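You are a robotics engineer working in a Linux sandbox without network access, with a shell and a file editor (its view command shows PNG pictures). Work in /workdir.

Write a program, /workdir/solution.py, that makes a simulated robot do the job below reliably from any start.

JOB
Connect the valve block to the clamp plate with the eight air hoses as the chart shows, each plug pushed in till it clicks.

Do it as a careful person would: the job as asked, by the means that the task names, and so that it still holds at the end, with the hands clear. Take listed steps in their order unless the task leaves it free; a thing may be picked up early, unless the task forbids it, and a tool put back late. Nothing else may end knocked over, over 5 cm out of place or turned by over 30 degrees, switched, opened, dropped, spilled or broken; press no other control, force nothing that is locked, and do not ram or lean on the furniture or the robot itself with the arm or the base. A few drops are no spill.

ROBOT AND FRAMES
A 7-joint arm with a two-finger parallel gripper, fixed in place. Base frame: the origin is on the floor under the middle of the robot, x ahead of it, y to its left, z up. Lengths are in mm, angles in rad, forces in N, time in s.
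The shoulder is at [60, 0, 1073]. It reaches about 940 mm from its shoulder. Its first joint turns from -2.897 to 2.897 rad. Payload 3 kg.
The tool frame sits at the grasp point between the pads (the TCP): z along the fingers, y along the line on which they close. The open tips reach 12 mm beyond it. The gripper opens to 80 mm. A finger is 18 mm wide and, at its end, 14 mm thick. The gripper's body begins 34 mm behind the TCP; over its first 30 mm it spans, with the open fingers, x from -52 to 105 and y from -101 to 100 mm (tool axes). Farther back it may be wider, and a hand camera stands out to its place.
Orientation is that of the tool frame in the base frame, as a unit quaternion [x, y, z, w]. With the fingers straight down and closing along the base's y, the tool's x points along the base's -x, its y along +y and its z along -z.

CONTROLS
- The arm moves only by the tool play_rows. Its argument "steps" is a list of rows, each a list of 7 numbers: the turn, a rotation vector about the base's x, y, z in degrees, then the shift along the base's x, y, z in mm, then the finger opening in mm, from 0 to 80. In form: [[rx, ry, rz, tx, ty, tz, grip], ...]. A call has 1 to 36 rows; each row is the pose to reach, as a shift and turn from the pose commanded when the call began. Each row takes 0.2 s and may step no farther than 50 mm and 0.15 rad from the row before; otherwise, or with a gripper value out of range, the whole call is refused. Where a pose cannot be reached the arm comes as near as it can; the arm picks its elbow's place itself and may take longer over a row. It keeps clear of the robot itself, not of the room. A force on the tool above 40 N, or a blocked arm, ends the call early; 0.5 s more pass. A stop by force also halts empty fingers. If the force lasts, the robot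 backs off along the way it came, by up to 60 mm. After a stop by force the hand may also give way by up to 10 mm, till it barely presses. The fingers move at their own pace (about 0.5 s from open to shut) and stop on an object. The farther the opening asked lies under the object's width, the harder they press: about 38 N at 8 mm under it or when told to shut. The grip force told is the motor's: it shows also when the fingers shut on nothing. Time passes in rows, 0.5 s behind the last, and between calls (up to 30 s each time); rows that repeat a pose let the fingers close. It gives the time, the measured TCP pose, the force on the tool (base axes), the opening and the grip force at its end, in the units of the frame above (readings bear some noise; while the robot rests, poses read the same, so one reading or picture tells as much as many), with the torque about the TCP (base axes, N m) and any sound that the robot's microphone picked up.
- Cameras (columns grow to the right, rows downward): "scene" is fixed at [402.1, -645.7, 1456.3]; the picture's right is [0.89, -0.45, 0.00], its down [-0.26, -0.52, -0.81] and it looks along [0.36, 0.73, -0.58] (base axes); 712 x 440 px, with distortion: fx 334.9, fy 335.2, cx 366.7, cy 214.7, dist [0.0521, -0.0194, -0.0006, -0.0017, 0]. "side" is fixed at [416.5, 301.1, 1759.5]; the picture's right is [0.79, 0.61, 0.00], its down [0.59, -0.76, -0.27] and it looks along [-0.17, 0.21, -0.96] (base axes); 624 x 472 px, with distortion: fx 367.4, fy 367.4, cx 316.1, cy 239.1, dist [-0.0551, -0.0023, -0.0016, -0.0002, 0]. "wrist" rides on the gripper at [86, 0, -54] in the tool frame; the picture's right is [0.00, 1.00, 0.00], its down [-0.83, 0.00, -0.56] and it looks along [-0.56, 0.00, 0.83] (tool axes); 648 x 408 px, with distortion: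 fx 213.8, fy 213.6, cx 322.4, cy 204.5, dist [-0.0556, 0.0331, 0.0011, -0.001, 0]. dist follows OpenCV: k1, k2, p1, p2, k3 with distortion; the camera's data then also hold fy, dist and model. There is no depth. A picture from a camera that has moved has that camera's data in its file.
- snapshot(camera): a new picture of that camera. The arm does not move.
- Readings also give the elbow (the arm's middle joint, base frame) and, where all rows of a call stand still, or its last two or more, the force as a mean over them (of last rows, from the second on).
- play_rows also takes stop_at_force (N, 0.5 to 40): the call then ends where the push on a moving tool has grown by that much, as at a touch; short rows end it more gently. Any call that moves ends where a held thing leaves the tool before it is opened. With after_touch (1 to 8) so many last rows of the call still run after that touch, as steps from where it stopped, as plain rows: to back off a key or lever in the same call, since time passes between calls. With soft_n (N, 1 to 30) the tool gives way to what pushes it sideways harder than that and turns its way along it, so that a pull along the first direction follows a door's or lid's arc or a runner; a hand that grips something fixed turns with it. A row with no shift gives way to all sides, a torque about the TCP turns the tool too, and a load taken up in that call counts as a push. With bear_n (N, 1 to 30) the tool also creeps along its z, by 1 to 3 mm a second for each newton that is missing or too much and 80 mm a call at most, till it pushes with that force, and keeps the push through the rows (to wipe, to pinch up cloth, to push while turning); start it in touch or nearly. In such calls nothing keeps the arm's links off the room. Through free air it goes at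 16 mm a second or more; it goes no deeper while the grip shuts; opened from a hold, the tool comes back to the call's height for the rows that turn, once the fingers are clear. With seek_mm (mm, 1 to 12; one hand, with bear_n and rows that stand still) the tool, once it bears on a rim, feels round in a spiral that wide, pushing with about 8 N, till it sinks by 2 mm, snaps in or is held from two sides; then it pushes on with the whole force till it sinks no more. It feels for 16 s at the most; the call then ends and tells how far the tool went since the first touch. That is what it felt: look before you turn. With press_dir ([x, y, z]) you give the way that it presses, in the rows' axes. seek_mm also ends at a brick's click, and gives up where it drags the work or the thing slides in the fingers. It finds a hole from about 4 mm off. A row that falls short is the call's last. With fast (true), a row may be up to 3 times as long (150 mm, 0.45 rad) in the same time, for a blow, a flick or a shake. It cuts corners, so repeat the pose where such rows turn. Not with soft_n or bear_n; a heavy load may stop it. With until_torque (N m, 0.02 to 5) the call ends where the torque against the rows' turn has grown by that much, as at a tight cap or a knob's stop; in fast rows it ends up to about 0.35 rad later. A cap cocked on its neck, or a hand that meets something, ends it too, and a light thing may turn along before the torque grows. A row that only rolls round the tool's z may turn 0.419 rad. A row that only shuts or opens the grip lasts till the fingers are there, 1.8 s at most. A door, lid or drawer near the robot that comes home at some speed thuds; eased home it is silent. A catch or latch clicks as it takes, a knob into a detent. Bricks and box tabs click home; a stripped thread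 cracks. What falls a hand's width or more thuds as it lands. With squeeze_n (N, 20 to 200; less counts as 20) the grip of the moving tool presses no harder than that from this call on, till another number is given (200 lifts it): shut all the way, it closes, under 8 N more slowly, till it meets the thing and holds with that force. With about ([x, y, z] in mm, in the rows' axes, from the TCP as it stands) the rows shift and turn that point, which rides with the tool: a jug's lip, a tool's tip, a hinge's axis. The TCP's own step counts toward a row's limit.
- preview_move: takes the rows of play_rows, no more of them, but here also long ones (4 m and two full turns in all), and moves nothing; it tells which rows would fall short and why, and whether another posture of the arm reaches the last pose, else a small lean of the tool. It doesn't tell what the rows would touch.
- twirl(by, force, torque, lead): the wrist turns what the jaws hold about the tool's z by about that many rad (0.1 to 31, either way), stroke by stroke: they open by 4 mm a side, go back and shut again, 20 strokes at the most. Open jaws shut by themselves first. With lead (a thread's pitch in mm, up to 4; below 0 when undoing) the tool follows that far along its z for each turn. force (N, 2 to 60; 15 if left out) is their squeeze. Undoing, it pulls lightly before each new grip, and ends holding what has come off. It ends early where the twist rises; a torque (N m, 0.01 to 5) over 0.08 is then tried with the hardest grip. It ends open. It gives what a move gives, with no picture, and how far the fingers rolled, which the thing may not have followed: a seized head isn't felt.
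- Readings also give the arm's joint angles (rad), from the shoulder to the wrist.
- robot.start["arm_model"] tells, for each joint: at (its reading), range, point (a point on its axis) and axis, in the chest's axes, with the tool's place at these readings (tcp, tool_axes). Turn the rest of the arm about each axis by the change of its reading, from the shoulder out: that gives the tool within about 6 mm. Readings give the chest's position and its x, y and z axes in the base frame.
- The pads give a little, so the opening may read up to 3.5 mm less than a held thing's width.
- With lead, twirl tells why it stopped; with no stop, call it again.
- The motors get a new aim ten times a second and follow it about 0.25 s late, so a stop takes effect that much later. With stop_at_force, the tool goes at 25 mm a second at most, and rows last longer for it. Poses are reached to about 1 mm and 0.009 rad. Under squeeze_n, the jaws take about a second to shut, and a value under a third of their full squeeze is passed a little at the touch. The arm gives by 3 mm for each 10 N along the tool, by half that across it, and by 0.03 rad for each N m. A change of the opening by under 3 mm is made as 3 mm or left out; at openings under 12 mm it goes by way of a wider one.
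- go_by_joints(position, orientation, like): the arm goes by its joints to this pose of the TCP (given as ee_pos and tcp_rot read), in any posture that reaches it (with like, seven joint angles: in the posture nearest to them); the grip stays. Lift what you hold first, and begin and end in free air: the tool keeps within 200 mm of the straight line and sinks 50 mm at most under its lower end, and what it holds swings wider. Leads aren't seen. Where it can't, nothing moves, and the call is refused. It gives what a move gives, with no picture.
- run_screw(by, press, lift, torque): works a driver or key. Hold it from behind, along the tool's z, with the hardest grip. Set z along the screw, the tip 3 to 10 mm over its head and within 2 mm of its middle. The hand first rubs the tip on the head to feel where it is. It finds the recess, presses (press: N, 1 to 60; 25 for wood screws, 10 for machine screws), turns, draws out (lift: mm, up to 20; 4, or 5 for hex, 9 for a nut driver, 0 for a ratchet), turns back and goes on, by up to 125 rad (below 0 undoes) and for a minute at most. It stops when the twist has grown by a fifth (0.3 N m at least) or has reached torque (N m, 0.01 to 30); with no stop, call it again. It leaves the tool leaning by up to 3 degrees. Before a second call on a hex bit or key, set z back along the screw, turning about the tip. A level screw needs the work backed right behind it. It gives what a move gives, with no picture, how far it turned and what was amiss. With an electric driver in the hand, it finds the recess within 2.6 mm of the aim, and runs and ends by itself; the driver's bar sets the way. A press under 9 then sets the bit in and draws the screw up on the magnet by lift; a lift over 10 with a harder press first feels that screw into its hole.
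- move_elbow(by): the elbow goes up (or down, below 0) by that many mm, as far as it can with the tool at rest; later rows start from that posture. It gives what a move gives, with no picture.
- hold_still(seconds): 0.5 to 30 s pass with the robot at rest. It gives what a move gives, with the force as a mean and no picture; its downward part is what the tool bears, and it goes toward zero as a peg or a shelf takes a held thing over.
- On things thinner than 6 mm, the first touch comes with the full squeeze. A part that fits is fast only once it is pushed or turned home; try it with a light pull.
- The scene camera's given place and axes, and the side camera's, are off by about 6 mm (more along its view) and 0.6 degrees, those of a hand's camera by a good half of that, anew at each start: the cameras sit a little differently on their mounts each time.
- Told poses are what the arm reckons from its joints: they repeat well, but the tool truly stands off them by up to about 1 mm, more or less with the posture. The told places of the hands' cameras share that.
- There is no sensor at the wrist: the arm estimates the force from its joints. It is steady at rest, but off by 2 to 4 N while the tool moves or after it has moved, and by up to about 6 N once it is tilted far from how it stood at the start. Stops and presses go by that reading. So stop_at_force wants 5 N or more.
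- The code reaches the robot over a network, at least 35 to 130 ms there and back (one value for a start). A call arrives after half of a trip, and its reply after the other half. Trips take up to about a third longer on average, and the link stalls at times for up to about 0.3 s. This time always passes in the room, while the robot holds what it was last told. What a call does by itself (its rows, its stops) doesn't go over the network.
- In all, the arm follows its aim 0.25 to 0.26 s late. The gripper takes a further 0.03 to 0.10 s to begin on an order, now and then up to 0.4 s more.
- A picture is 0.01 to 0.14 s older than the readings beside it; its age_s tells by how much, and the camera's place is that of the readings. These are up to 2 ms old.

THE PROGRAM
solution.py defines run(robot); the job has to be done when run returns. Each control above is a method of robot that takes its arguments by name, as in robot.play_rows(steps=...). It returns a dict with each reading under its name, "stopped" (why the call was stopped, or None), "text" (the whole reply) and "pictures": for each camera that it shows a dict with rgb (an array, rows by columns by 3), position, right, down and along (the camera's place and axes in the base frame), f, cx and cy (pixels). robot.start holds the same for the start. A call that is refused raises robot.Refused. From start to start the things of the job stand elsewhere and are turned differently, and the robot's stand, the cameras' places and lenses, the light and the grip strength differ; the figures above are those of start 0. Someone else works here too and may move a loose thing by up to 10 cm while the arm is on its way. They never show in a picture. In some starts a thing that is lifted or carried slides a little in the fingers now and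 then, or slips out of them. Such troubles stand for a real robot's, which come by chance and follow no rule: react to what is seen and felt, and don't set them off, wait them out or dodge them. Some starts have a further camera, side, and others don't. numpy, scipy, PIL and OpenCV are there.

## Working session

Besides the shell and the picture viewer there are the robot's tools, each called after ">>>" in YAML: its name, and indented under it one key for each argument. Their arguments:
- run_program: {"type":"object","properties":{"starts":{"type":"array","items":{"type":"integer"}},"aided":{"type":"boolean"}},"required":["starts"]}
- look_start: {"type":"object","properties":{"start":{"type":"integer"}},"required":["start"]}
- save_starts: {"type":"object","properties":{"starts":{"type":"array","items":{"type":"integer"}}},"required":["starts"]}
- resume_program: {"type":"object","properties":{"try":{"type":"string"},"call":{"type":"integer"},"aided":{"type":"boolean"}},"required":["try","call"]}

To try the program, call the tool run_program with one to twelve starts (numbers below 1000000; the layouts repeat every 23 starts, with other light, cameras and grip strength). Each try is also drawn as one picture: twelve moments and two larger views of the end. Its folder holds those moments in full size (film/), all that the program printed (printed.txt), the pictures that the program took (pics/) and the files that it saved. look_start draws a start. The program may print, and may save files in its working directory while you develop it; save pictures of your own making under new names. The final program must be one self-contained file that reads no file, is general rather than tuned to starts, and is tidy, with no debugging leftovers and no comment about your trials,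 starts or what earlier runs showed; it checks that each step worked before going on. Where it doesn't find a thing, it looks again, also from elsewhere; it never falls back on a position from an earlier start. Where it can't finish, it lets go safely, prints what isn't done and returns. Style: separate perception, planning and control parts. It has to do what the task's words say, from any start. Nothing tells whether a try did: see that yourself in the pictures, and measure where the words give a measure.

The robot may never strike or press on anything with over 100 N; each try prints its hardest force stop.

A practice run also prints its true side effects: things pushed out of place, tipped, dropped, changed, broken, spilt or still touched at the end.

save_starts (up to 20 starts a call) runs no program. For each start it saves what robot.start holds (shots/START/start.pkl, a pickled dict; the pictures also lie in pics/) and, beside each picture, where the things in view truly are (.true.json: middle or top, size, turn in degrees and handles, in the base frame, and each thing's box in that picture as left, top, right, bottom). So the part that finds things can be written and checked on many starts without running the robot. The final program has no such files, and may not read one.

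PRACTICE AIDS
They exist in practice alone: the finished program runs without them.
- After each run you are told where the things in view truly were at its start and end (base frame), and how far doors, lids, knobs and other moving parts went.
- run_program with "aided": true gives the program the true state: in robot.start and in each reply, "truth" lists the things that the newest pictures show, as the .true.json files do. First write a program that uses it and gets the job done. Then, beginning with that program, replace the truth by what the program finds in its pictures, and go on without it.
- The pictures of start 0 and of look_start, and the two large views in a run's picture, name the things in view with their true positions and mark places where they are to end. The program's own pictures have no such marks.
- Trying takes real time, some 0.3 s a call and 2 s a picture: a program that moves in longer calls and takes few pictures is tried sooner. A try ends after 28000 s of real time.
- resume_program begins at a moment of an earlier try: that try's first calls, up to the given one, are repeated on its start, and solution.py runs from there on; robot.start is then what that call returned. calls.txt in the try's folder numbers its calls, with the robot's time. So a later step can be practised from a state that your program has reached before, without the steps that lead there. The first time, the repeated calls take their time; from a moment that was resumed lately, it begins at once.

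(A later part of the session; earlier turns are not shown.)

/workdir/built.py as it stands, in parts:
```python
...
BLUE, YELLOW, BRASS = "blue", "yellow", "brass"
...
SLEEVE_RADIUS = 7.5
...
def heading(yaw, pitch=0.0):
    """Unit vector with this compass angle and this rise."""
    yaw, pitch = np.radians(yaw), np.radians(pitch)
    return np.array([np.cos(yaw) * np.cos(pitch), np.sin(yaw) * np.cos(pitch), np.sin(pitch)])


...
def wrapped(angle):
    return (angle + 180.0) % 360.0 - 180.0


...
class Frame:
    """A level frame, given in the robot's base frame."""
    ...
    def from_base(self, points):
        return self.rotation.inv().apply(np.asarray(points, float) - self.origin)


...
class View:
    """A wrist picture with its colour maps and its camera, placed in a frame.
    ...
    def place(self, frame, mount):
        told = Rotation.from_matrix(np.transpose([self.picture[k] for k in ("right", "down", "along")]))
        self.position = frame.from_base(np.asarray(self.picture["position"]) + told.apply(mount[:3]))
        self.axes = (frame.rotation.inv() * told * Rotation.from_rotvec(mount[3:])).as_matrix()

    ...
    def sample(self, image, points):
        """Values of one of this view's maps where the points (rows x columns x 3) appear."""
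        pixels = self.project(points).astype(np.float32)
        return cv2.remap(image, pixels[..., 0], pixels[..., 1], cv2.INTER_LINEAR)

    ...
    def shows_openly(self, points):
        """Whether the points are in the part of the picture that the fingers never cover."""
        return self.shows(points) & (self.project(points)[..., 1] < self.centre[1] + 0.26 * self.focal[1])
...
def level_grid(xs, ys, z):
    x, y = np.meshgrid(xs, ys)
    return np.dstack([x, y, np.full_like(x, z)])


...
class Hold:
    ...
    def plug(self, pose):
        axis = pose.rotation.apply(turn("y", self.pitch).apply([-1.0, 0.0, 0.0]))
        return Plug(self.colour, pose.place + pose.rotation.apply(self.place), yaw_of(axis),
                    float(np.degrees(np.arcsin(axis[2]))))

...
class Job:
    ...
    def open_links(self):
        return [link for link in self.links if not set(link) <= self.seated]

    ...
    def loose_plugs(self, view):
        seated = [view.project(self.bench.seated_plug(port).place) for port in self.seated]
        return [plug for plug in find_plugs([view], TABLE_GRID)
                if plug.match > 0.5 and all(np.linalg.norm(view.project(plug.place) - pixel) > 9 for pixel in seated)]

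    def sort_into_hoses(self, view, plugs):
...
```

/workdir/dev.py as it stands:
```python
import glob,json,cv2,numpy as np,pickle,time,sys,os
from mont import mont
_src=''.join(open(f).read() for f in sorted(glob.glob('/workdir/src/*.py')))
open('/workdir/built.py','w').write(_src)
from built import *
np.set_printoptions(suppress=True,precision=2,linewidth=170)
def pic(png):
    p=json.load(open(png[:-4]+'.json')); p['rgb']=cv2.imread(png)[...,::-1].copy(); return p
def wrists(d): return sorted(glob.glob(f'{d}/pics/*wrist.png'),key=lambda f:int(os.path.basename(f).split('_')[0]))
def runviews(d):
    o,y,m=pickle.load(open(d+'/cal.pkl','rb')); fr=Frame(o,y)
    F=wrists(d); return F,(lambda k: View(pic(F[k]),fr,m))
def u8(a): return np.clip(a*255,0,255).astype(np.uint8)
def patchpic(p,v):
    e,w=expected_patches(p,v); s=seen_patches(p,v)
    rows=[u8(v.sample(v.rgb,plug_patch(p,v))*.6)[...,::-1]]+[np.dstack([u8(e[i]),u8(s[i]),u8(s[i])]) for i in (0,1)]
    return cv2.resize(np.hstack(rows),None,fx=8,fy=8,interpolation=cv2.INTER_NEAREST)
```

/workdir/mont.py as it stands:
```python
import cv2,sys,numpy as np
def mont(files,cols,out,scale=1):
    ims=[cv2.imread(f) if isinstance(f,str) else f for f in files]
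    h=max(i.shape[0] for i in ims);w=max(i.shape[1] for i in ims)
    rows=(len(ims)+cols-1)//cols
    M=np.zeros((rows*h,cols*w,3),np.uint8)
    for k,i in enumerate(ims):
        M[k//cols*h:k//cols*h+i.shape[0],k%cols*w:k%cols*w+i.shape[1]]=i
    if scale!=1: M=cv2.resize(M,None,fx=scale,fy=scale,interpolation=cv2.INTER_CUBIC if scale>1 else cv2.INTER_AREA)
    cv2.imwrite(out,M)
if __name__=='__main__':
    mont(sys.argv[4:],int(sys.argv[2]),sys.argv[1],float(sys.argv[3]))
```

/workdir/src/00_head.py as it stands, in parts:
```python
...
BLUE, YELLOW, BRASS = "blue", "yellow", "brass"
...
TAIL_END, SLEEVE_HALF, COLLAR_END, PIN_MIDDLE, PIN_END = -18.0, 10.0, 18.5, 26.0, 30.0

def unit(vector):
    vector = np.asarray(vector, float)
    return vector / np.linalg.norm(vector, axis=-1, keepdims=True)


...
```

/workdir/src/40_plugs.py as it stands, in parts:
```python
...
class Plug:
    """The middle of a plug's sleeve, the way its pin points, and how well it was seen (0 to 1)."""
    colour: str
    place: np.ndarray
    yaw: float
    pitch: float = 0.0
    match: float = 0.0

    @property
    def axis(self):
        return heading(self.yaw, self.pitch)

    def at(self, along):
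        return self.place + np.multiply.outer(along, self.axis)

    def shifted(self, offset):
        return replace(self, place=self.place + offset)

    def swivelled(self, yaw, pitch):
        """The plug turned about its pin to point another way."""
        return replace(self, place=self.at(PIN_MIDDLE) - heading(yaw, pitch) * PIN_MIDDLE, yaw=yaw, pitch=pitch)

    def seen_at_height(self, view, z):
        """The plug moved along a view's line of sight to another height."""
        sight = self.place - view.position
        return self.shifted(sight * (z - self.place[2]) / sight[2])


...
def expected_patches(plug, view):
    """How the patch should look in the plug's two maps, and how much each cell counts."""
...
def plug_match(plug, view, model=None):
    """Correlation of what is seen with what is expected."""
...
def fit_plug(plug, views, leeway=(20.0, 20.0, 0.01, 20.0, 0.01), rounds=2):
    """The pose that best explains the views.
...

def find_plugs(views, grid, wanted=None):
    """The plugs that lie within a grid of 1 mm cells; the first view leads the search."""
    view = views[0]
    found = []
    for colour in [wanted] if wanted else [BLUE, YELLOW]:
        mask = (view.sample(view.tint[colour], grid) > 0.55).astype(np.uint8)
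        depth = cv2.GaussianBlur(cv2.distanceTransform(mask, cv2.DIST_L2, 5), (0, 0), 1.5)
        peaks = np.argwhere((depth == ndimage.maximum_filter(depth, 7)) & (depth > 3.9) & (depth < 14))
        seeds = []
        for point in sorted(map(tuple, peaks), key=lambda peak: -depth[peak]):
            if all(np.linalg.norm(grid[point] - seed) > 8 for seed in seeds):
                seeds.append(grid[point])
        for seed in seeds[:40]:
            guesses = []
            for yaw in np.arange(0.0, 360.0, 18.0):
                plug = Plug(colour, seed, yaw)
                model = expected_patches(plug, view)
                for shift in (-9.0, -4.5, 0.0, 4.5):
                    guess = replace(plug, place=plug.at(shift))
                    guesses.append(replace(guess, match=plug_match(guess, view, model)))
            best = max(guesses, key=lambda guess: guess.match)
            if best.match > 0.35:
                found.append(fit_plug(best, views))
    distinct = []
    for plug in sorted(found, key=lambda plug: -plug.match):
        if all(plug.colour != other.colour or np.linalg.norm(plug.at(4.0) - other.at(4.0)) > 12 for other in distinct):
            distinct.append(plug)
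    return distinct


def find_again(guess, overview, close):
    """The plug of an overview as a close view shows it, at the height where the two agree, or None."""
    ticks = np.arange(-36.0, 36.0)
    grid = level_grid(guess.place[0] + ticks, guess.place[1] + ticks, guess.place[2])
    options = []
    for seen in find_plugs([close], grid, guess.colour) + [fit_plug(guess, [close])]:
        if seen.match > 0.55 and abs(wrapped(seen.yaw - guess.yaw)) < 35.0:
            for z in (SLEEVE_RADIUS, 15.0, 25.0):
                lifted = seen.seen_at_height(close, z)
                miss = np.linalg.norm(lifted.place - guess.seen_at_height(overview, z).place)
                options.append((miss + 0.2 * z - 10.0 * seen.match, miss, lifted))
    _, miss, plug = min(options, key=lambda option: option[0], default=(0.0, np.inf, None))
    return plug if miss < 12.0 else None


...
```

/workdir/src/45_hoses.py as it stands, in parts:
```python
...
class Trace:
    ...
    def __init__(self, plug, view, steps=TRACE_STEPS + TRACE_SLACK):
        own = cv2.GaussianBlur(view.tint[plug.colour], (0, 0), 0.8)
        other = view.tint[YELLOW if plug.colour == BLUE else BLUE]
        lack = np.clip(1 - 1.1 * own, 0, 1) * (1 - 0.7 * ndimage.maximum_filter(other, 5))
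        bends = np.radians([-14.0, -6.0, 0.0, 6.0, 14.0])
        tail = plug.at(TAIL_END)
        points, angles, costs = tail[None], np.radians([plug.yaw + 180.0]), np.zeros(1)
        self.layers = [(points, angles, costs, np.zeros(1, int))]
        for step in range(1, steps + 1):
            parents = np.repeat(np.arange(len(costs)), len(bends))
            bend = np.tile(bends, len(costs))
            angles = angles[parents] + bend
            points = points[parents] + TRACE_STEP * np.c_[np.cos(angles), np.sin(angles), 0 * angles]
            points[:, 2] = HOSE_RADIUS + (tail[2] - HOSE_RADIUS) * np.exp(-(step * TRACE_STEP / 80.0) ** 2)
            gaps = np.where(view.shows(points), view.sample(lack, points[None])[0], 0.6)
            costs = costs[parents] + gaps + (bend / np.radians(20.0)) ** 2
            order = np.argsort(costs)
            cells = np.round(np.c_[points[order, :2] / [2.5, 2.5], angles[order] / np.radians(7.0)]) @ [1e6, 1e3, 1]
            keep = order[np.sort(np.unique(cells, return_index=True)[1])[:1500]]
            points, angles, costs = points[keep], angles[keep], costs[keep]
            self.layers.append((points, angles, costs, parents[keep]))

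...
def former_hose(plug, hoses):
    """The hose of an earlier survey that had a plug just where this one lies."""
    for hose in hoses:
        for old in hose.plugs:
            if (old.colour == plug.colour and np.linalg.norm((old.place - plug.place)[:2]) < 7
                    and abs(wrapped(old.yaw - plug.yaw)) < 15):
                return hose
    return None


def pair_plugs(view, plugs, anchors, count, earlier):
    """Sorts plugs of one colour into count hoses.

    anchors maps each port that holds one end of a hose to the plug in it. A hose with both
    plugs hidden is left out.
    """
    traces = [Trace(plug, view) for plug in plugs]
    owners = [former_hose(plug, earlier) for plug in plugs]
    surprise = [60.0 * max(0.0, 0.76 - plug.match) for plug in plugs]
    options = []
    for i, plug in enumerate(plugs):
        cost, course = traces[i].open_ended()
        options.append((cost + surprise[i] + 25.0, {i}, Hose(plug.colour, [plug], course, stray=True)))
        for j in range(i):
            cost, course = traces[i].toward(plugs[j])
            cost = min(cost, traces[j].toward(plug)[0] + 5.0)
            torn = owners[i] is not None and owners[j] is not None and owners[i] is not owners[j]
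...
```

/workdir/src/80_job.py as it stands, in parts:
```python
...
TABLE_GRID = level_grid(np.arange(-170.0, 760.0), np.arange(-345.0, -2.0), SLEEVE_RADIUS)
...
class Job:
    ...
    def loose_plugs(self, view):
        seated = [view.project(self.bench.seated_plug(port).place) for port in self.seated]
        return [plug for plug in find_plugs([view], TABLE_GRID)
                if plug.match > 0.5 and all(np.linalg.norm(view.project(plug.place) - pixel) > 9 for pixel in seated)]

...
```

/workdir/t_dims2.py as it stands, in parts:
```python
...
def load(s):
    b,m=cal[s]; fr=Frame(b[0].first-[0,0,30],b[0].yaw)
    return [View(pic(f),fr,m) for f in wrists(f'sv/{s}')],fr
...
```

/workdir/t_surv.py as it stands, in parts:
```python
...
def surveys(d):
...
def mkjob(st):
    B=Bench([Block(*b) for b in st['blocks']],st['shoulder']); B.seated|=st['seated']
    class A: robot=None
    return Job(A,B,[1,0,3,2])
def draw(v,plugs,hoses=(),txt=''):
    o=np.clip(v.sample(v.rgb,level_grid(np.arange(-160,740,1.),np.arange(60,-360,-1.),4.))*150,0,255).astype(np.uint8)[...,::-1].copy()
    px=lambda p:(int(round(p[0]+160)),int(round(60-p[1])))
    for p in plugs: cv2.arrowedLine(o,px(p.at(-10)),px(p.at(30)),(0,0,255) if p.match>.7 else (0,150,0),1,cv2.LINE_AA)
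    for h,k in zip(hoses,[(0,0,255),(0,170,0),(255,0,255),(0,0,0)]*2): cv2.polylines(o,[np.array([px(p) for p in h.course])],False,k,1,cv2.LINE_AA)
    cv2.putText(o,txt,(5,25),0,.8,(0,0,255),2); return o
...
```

```bash
cd /workdir && cat > t_all.py <<'E'
from dev import *
cal=pickle.load(open('cal.pkl','rb'))
ims=[]
for s in range(23):
    b,m=cal[s]; fr=Frame(b[0].first-[0,0,30],b[0].yaw)
    v=View(pic(wrists(f'sv/{s}')[2]),fr,m)
    o=np.clip(v.sample(v.rgb,level_grid(np.arange(-160,800,2.),np.arange(200,-400,-2.),4.))*150,0,255).astype(np.uint8)[...,::-1].copy()
    sh=fr.from_base([60,0,1073])
    cv2.putText(o,f'{s} sh {sh[0]:.0f},{sh[1]:.0f},{sh[2]:.0f}',(5,25),0,.7,(0,0,255),2)
    ims.append(o)
mont(ims,4,'v/m.png',1)
E
python3 t_all.py
```

```text
(no output)
```

View /workdir/v/m.png

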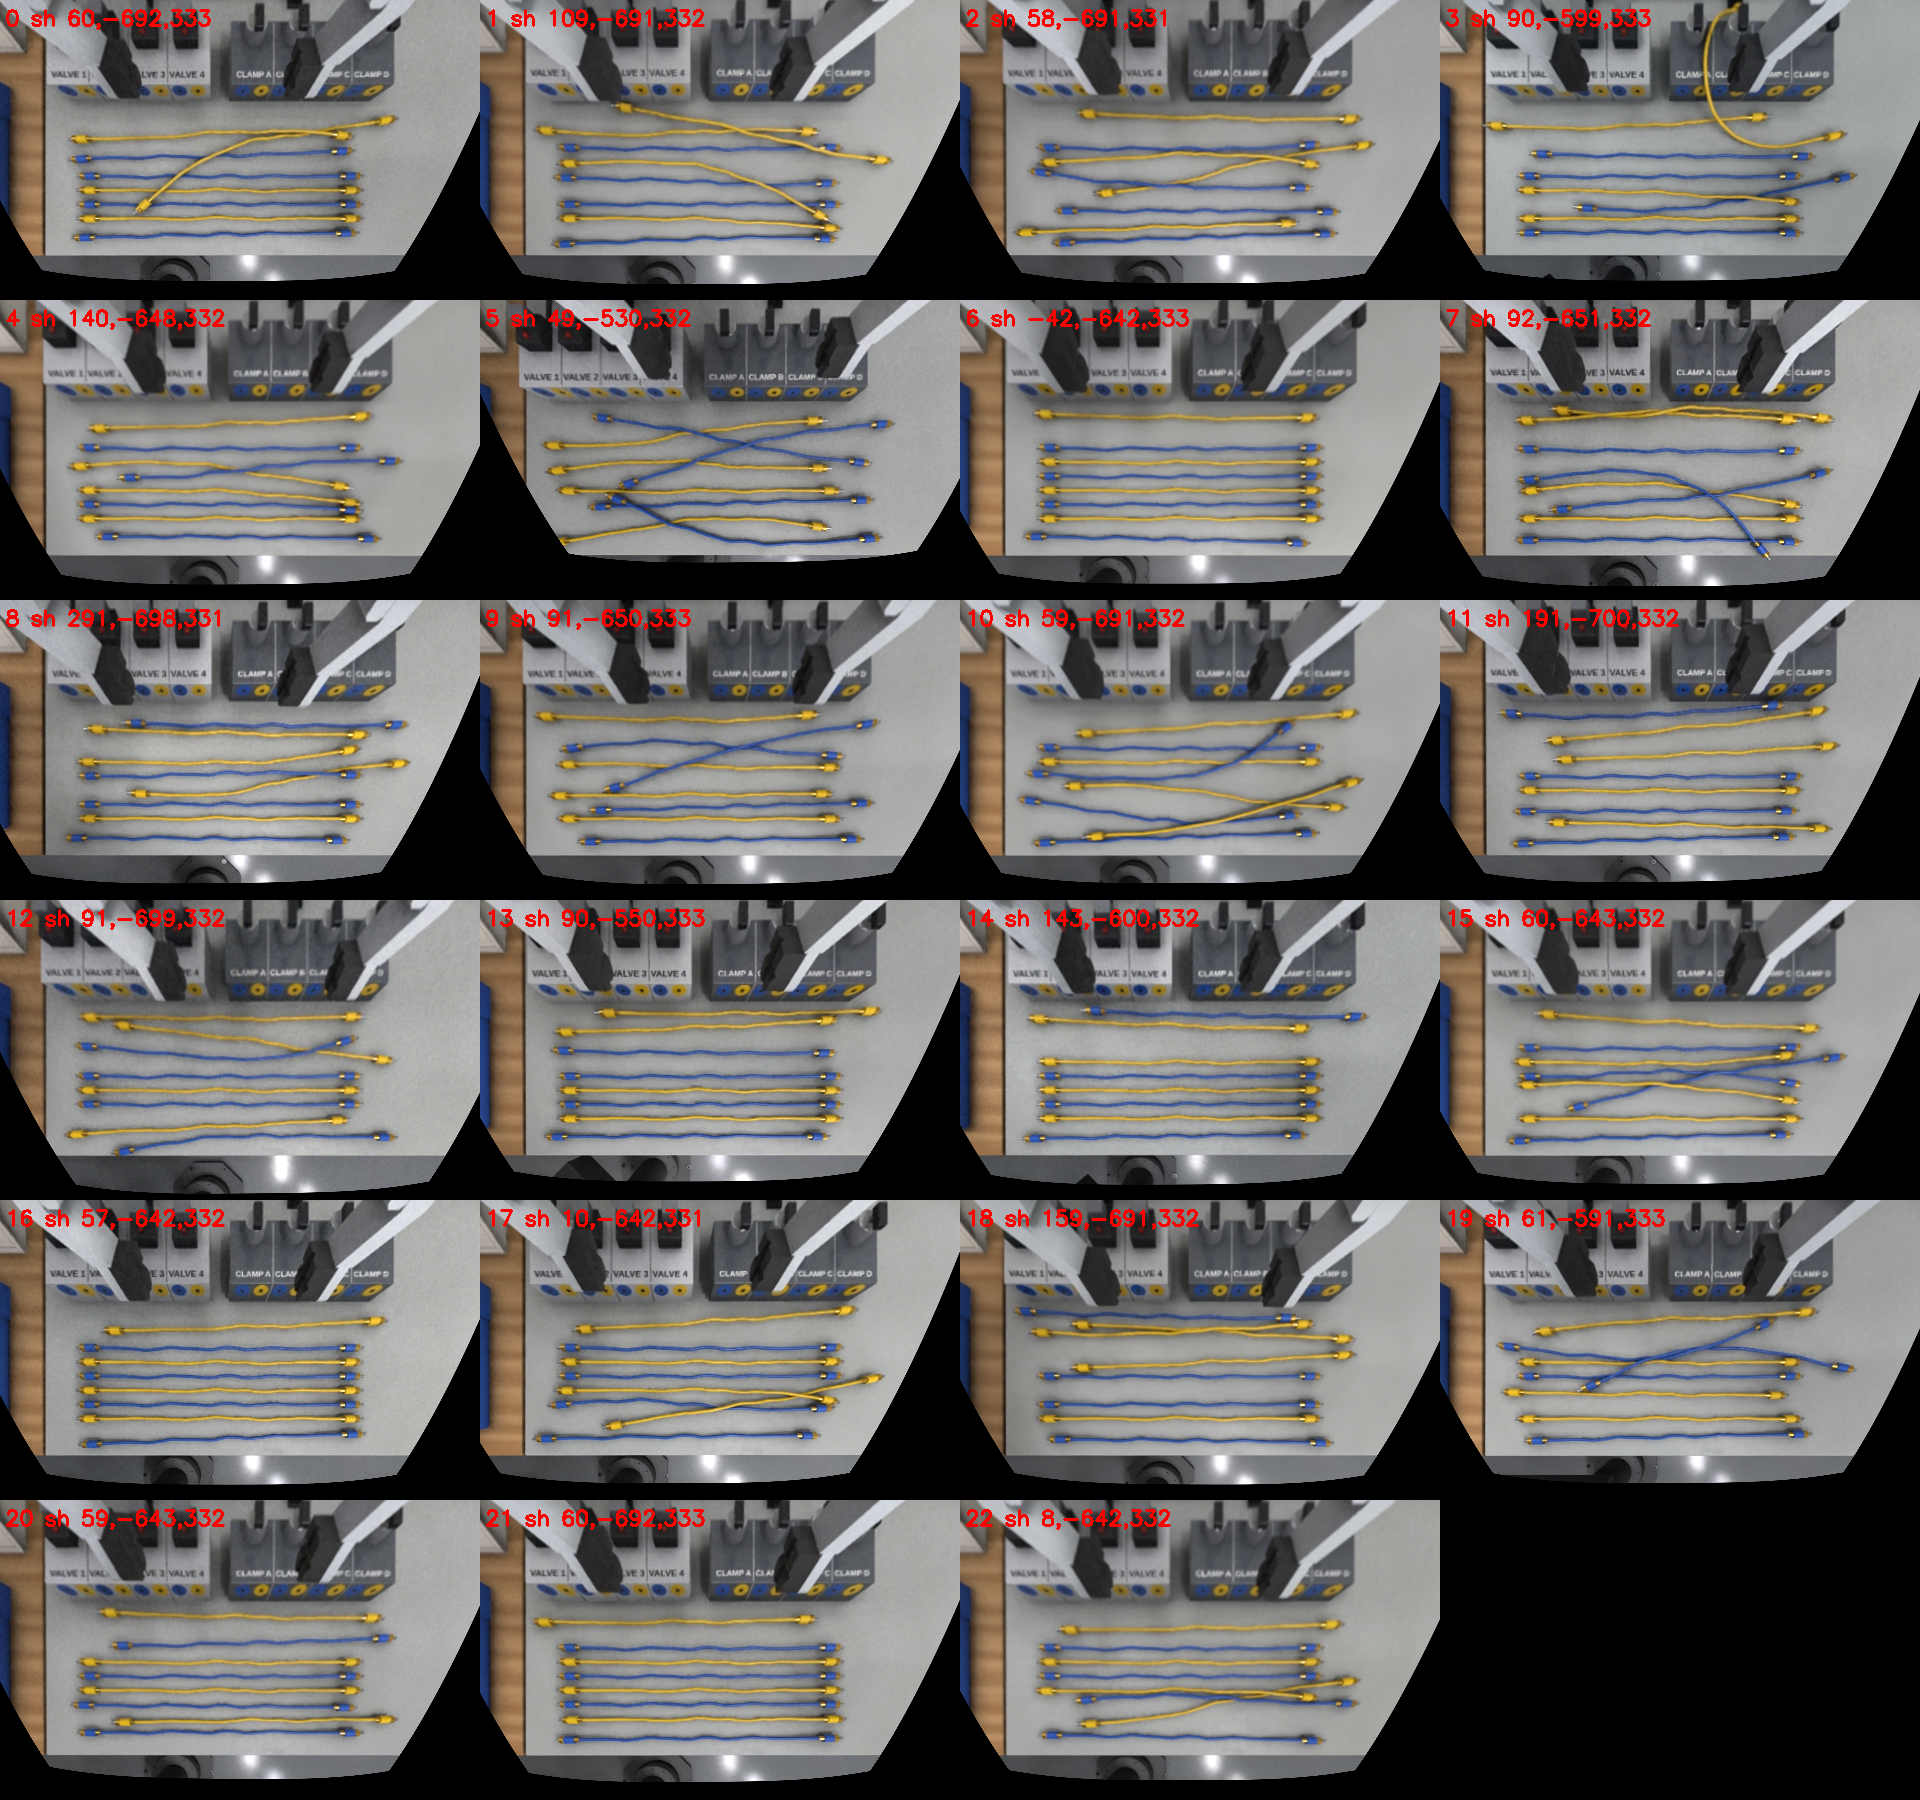

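```bash
cd /workdir && for c in b y; do cat runs/019_*/log.txt runs/018_*/log.txt | grep "< examine \[<$c" | sed 's/.* m\(0\.[0-9]*\)>.*/\1/' | sort | head -14 | tr '\n' ' '; echo; done; grep -h "< examine \[<b" runs/019_start28/log.txt; sed -n '262,272p' runs/019_start28/calls.txt | cut -c1-250; python3 - <<'E'
import pickle
s=pickle.load(open('/workdir/shots/5/start.pkl','rb'))
print([k for k in s]); print(s['joint angles'],s['ee_pos'],s['tcp_rot'])
E
```

```text
0.56 0.61 0.72 0.72 0.76 0.91 0.91 0.92 0.95 0.96 0.96 0.96 0.96 0.96 
0.56 0.56 0.56 0.75 0.75 0.77 0.78 0.79 0.80 0.81 0.81 0.82 0.83 0.83 
  < examine [<b [ 589.7 -123.3    7.5] y-7 p0.0 m0.96>, _] 
  < examine [<b [626.9 -56.3   7.5] y20 p0.0 m0.96>, _] 
  < examine [<b [ 102.6 -169.6    7.5] y183 p0.0 m0.96>, _] 
  < examine [<b [ 23.  -27.4   7.5] y-36 p-13.3 m0.72>, _] 
  < examine [<b [154.9 -92.7   7.5] y162 p0.0 m0.96>, _] 
  < examine [<b [ 22.5 -27.3   8.7] y324 p-14.1 m0.72>, _] 
  < examine [<b [ 364.8 -127.9    7.5] y249 p-12.1 m0.56>, _] 
  < examine [<b [ 25.5 -31.    7.5] y142 p0.0 m0.61>, _] 
  < examine [<b [-16.4 -81.1   7.5] y147 p0.0 m0.96>, _] 
262 526.5 s play_rows
263 528.2 s play_rows
264 530.5 s play_rows
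265 531.5 s play_rows
266 533.1 s play_rows
267 536.9 s play_rows
268 537.0 s snapshot
269 545.4 s play_rows
270 545.5 s snapshot
271 547.4 s play_rows
272 547.4 s snapshot
['stopped', 'text', 't', 'ee_pos', 'tcp_rot', 'force', 'torque', 'opening', 'grip_force', 'joint angles', 'elbow', 'chest position', 'chest axes', 'pictures', 'arm_model']
[-0.049, -0.429, -0.023, 2.471, -0.012, 1.101, -0.065] [469.6, -30.6, 1086.7] [0.0, 1.0, 0.0, -0.001]
```

```bash
cd /workdir && rm -rf src_v3 && cp -r src src_v3 && python3 - <<'E'
import re
def sub(f,a,b,n=1):
    s=open('src/'+f).read(); assert s.count(a)>=1,(f,a); open('src/'+f,'w').write(s.replace(a,b,n))
# --- seeds
sub('40_plugs.py','''        for seed in seeds[:40]:
''','''        for point in (point for point in map(tuple, peaks) if depth[point] > 9.3):      # sleeves that touch
            seeds = [grid[point] + heading(yaw) * SLEEVE_RADIUS for yaw in range(30, 360, 60)] + seeds
        for seed in seeds[:50]:
''')
sub('40_plugs.py','''    def at(self, along):
''','''    @property
    def weakness(self):
        """How far the match falls short of what a plug in plain view gives."""
        return max((0.84 if self.colour == BLUE else 0.76) - self.match, 0.0)

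    def at(self, along):
''')
sub('40_plugs.py','''    def swivelled(''','''    def is_near(self, other, distance):
        return self.colour == other.colour and np.linalg.norm((self.place - other.place)[:2]) < distance

    def swivelled(''')
# --- trace
sub('45_hoses.py','''        points, angles, costs = tail[None], np.radians([plug.yaw + 180.0]), np.zeros(1)
''','''        points, angles, costs, curls = tail[None], np.radians([plug.yaw + 180.0]), np.zeros(1), np.zeros(1)
''')
sub('45_hoses.py','''            angles = angles[parents] + bend
''','''            angles, curls = angles[parents] + bend, 0.7 * curls[parents] + 0.3 * np.degrees(bend)
''')
sub('45_hoses.py','''            costs = costs[parents] + gaps + (bend / np.radians(20.0)) ** 2
''','''            kinks = (bend / np.radians(20.0)) ** 2 + (np.maximum(np.abs(curls) - 6.0, 0.0) / 3.0) ** 2
            costs = costs[parents] + gaps + kinks
''')
sub('45_hoses.py','''            points, angles, costs = points[keep], angles[keep], costs[keep]
''','''            points, angles, costs, curls = points[keep], angles[keep], costs[keep], curls[keep]
''')
sub('45_hoses.py','''            if (old.colour == plug.colour and np.linalg.norm((old.place - plug.place)[:2]) < 7
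                    and abs(wrapped(old.yaw - plug.yaw)) < 15):
''','''            if old.is_near(plug, 7.0) and abs(wrapped(old.yaw - plug.yaw)) < 15:
''')
sub('45_hoses.py','''[60.0 * max(0.0, 0.76 - plug.match) for plug in plugs]''','''[100.0 * plug.weakness for plug in plugs]''')
E
cat > t_surv2.py <<'E'
from t_surv import *
for d in sys.argv[1:]:
    V,S=surveys(d); t=time.time(); line=[]; prev=[]
    for call,k,st in S:
        J=mkjob(st); J.hoses=prev; v=V(k); P=J.loose_plugs(v); H=J.sort_into_hoses(v,P); prev=H; s=''
        if len(H)<len(J.open_links()): s+=' missing'
        for h in H:
            if h.stray: s+=f' stray{h.colour[0]}{"A"*bool(h.port)}{h.plugs[0].match:.2f}'
            elif h.doubt>.05: s+=f' d{h.doubt:.2f}{h.colour[0]}{"A"*bool(h.port)}{min(p.match for p in h.plugs):.2f}'
        if s: line.append(f'{call}:{s}')
    print(d,f'{(time.time()-t)/len(S):.1f}s',' ; '.join(line),flush=True)
E
python3 -c "import dev"; (python3 t_surv2.py runs/019_start26 runs/019_start23 runs/019_start24 & python3 t_surv2.py runs/019_start28 runs/019_start29 runs/019_start42; wait)
```

```text
runs/019_start26 3.8s 24: strayy0.92 ; 41: d0.10y0.71 d0.23y0.64 strayy0.85 ; 68: strayb0.92 strayy0.85 ; 95: strayy0.83 ; 120: strayy0.85 ; 149: d0.05y0.65 strayy0.85 strayy0.87 ; 176: strayy0.85 ; 204: strayy0.86 ; 233: d0.49y0.72 strayy0.88 strayy0.73 ; 244: strayy0.89 strayy0.73 ; 255: strayy0.90 strayy0.73 ; 286: strayy0.93 strayy0.81 ; 313: strayy0.93 strayy0.81 ; 333: strayy0.93 strayy0.82 ; 361: strayy0.93 strayy0.80 ; 388: strayy0.94 strayy0.84 ; 416: strayy0.94 strayy0.84 ; 443: strayy0.53 ; 470: missing ; 478: missing ; 484: missing ; 492: missing ; 500: missing ; 508: missing ; 516: missing
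runs/019_start28 5.3s 99: d0.37b0.87 d0.07b0.94 d0.42b0.91 d0.63bA0.65 ; 109: d0.16b0.93 d0.87bA0.64 ; 116: d0.16b0.93 d0.68bA0.65 ; 141: d0.14b0.94 d0.08b0.91 straybA0.00 ; 145: d0.19b0.93 straybA0.00 ; 154: d0.21b0.93 straybA0.00 ; 177: d0.10b0.93 d0.54bA0.66 ; 195: d0.16b0.93 straybA0.00 d0.10y0.62 ; 208: d0.17b0.93 straybA0.00 ; 234: d0.18b0.92 straybA0.00 ; 245: d0.08b0.92 d0.74bA0.65 ; 257: d0.17b0.94 straybA0.00 ; 268: d0.20b0.93 straybA0.00 ; 306: d0.19b0.93 straybA0.00 d0.19y0.76 d0.19y0.86 ; 323: d0.23b0.93 straybA0.00 ; 349: d0.19b0.93 straybA0.00 ; 366: d0.13b0.93 straybA0.00
runs/019_start23 5.7s 
runs/019_start29 4.8s 
runs/019_start24 4.8s 24: strayb0.94 ; 62: d0.66b0.94 d0.07b0.94 strayb0.91
runs/019_start42 5.8s 132: strayb0.94 d0.20y0.78 d0.20y0.77 ; 361: strayy0.90 d0.78yA0.57
```

```bash
cd /workdir && cat > t_surv3.py <<'E'
from t_surv import *
ims=[]
for a in sys.argv[1:]:
    d,c=a.split(':'); d='runs/'+d; V,S=surveys(d)
    i=[s[0] for s in S].index(int(c)); prev=[]
    for call,k,st in S[max(i-1,0):i+1]:
        J=mkjob(st); J.hoses=prev; v=V(k); P=J.loose_plugs(v); prev=J.sort_into_hoses(v,P)
    print(a,[(p.colour[0],int(p.place[0]),int(p.place[1]),round(p.match,2)) for p in P if p.weakness>0])
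    ims.append(draw(v,P,prev,a))
mont(ims,2,'v/m.png',1)
E
python3 t_surv3.py 019_start24:62 019_start42:132 019_start42:361 019_start28:99
```

```text
019_start24:62 [('b', 26, -94, 0.72)]
019_start42:132 [('b', 128, -184, 0.8), ('b', 101, -159, 0.72), ('b', 256, -149, 0.65), ('b', 231, -155, 0.64), ('b', 198, -165, 0.53), ('b', 157, -171, 0.52)]
019_start42:361 [('y', 199, -114, 0.57), ('y', 503, -191, 0.51), ('b', 259, -125, 0.51)]
019_start28:99 [('y', 510, -135, 0.76), ('y', 509, -250, 0.75), ('y', 532, -179, 0.74), ('y', 465, -51, 0.72), ('y', 187, -124, 0.69), ('b', 367, -124, 0.65), ('b', 384, -117, 0.6), ('b', 257, -142, 0.6), ('y', 119, -125, 0.56)]
```

View /workdir/v/m.png

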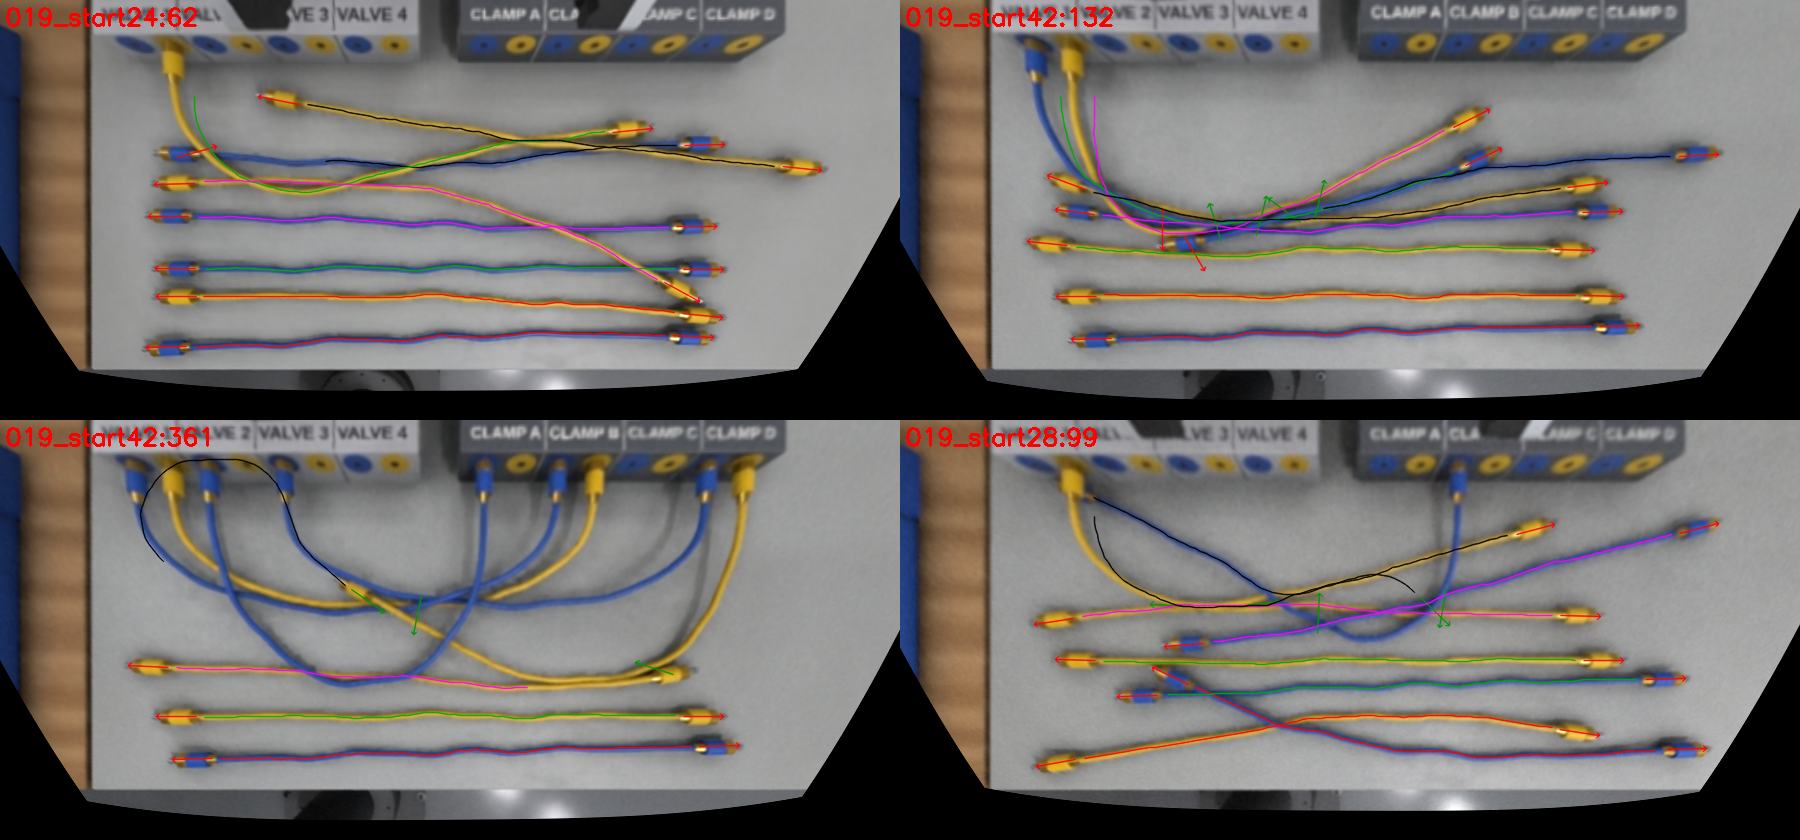

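```bash
cd /workdir && cat > ed.py <<'E'
def sub(f,a,b,n=1):
    s=open('/workdir/src/'+f).read(); assert s.count(a)>=1,(f,a); open('/workdir/src/'+f,'w').write(s.replace(a,b,n))
def cut(f,a,b,new):
    s=open('/workdir/src/'+f).read(); i=s.index(a); j=s.index(b,i) if b else len(s); open('/workdir/src/'+f,'w').write(s[:i]+new+s[j:])
E
python3 - <<'E'
from ed import *
cut('40_plugs.py','def find_plugs(','def find_again','''def lack_of_hose(plug, view):
    """What to take off a plug's match because no hose is seen to leave its tail."""
    fan = np.array([heading(plug.yaw + 180.0 + swing) for swing in np.arange(-24.0, 25.0, 4.0)])
    points = plug.at(TAIL_END) + np.arange(4.0, 50.0, 3.0)[:, None, None] * fan
    own, other = (view.sample(view.tint[colour], points) for colour in (plug.colour, other_colour(plug.colour)))
    seen = np.where(view.shows_openly(points), np.minimum(own + 0.5 * other, 0.7), 0.6)
    return 0.6 * max(0.6 - seen.mean(axis=0).max(), 0.0)


def sleeve_seeds(view, grid, colour):
    """The cells of a 1 mm grid where a colour is wider than a hose."""
    mask = (view.sample(view.tint[colour], grid) > 0.55).astype(np.uint8)
    depth = cv2.GaussianBlur(cv2.distanceTransform(mask, cv2.DIST_L2, 5), (0, 0), 1.5)
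    peaks = np.argwhere((depth == ndimage.maximum_filter(depth, 7)) & (depth > 3.9) & (depth < 14))
    seeds = []
    for cell in sorted(map(tuple, peaks), key=lambda peak: -depth[peak]):
        if all(np.linalg.norm(grid[cell] - seed) > 8 for seed in seeds):
            seeds.append(grid[cell])
            if depth[cell] > 9.3:          # sleeves that touch
                seeds += [grid[cell] + heading(yaw) * SLEEVE_RADIUS for yaw in range(30, 360, 60)]
    return seeds[:50]


def find_plugs(view, grid, colours=(BLUE, YELLOW)):
    """The plugs that lie within a grid, the surest first."""
    found = []
    for colour in colours:
        for seed in sleeve_seeds(view, grid, colour):
            guesses = []
            for yaw in np.arange(0.0, 360.0, 18.0):
                plug = Plug(colour, seed, yaw)
                model, lack = expected_patches(plug, view), lack_of_hose(plug, view)
                for shift in (-9.0, -4.5, 0.0, 4.5):
                    guess = replace(plug, place=plug.at(shift))
                    guesses.append(replace(guess, match=plug_match(guess, view, model) - lack))
            best = max(guesses, key=lambda guess: guess.match)
            if best.match > 0.3:
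                plug = fit_plug(best, [view])
                found.append(replace(plug, match=plug.match - lack_of_hose(plug, view)))
    distinct = []
    for plug in sorted(found, key=lambda plug: -plug.match):
        if not any(plug.is_near(other, 12.0) for other in distinct):
            distinct.append(plug)
    return distinct


''')
sub('40_plugs.py','find_plugs([close], grid, guess.colour)','find_plugs(close, grid, [guess.colour])')
sub('80_job.py','find_plugs([view], TABLE_GRID)','find_plugs(view, TABLE_GRID)')
sub('45_hoses.py','view.tint[YELLOW if plug.colour == BLUE else BLUE]','view.tint[other_colour(plug.colour)]')
sub('00_head.py','def unit(','''def other_colour(colour):
    return YELLOW if colour == BLUE else BLUE


def unit(''')
E
python3 t_surv3.py 019_start24:62 019_start42:132 019_start42:361 019_start28:99;  (python3 t_surv2.py runs/019_start26 runs/019_start23 runs/019_start24 & python3 t_surv2.py runs/019_start28 runs/019_start29 runs/019_start42; wait)
```

```text
019_start24:62 [('b', 533, -84, np.float32(0.84)), ('b', 26, -94, np.float32(0.69))]
019_start42:132 [('b', 128, -184, np.float32(0.76)), ('y', 15, -125, np.float32(0.72)), ('b', 110, -160, np.float32(0.57))]
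019_start42:361 [('y', 503, -191, 0.73), ('y', 199, -114, 0.64)]
019_start28:99 [('y', 510, -135, 0.76), ('y', 509, -250, 0.75), ('y', 532, -179, 0.74), ('y', 465, -51, 0.72), ('y', 187, -124, 0.69), ('b', 384, -117, 0.6), ('y', 119, -125, 0.56)]
runs/019_start26 3.7s 24: strayy0.92 ; 41: d0.10y0.71 d0.23y0.64 strayy0.85 ; 68: d0.18b0.65 strayy0.85 ; 95: strayy0.83 ; 120: strayy0.85 ; 149: d0.05y0.65 strayy0.87 ; 176: strayy0.85 ; 204: strayy0.86 ; 233: d0.49y0.72 strayy0.88 strayy0.73 ; 244: strayy0.89 strayy0.73 ; 255: strayy0.90 strayy0.73 ; 286: strayy0.93 strayy0.81 ; 313: strayy0.93 strayy0.81 ; 333: strayy0.93 strayy0.82 ; 361: strayy0.93 strayy0.80 ; 388: strayy0.94 strayy0.84 ; 416: strayy0.94 strayy0.84 ; 443: strayy0.53 ; 470: missing ; 478: missing ; 484: missing ; 492: missing ; 500: missing ; 508: missing ; 516: missing
runs/019_start28 4.9s 99: d0.59b0.87 d0.11b0.94 d0.67b0.91 straybA0.00 ; 109: d0.18b0.93 straybA0.00 ; 116: d0.24b0.93 straybA0.00 ; 141: d0.14b0.94 d0.08b0.91 straybA0.00 ; 145: d0.19b0.93 straybA0.00 ; 154: d0.21b0.93 straybA0.00 ; 177: d0.19b0.93 straybA0.00 d0.12y0.60 ; 195: d0.16b0.93 straybA0.00 d0.10y0.62 ; 208: d0.17b0.93 straybA0.00 ; 234: d0.18b0.92 straybA0.00 ; 245: d0.08b0.92 d0.74bA0.65 ; 257: d0.06b0.94 d0.37bA0.67 ; 268: d0.09b0.93 d0.47bA0.66 ; 306: d0.19b0.93 straybA0.00 d0.19y0.76 d0.19y0.86 ; 323: d0.23b0.93 straybA0.00 ; 349: d0.19b0.93 straybA0.00 ; 366: d0.13b0.93 straybA0.00
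runs/019_start23 4.9s 
runs/019_start29 4.0s 53: d0.07b0.64
runs/019_start24 4.3s 24: strayb0.94
runs/019_start42 4.6s 132: strayb0.94 d0.28y0.78 d0.28y0.72 ; 155: d0.16y0.58 ; 167: d0.33y0.56 ; 218: d0.50y0.58
```

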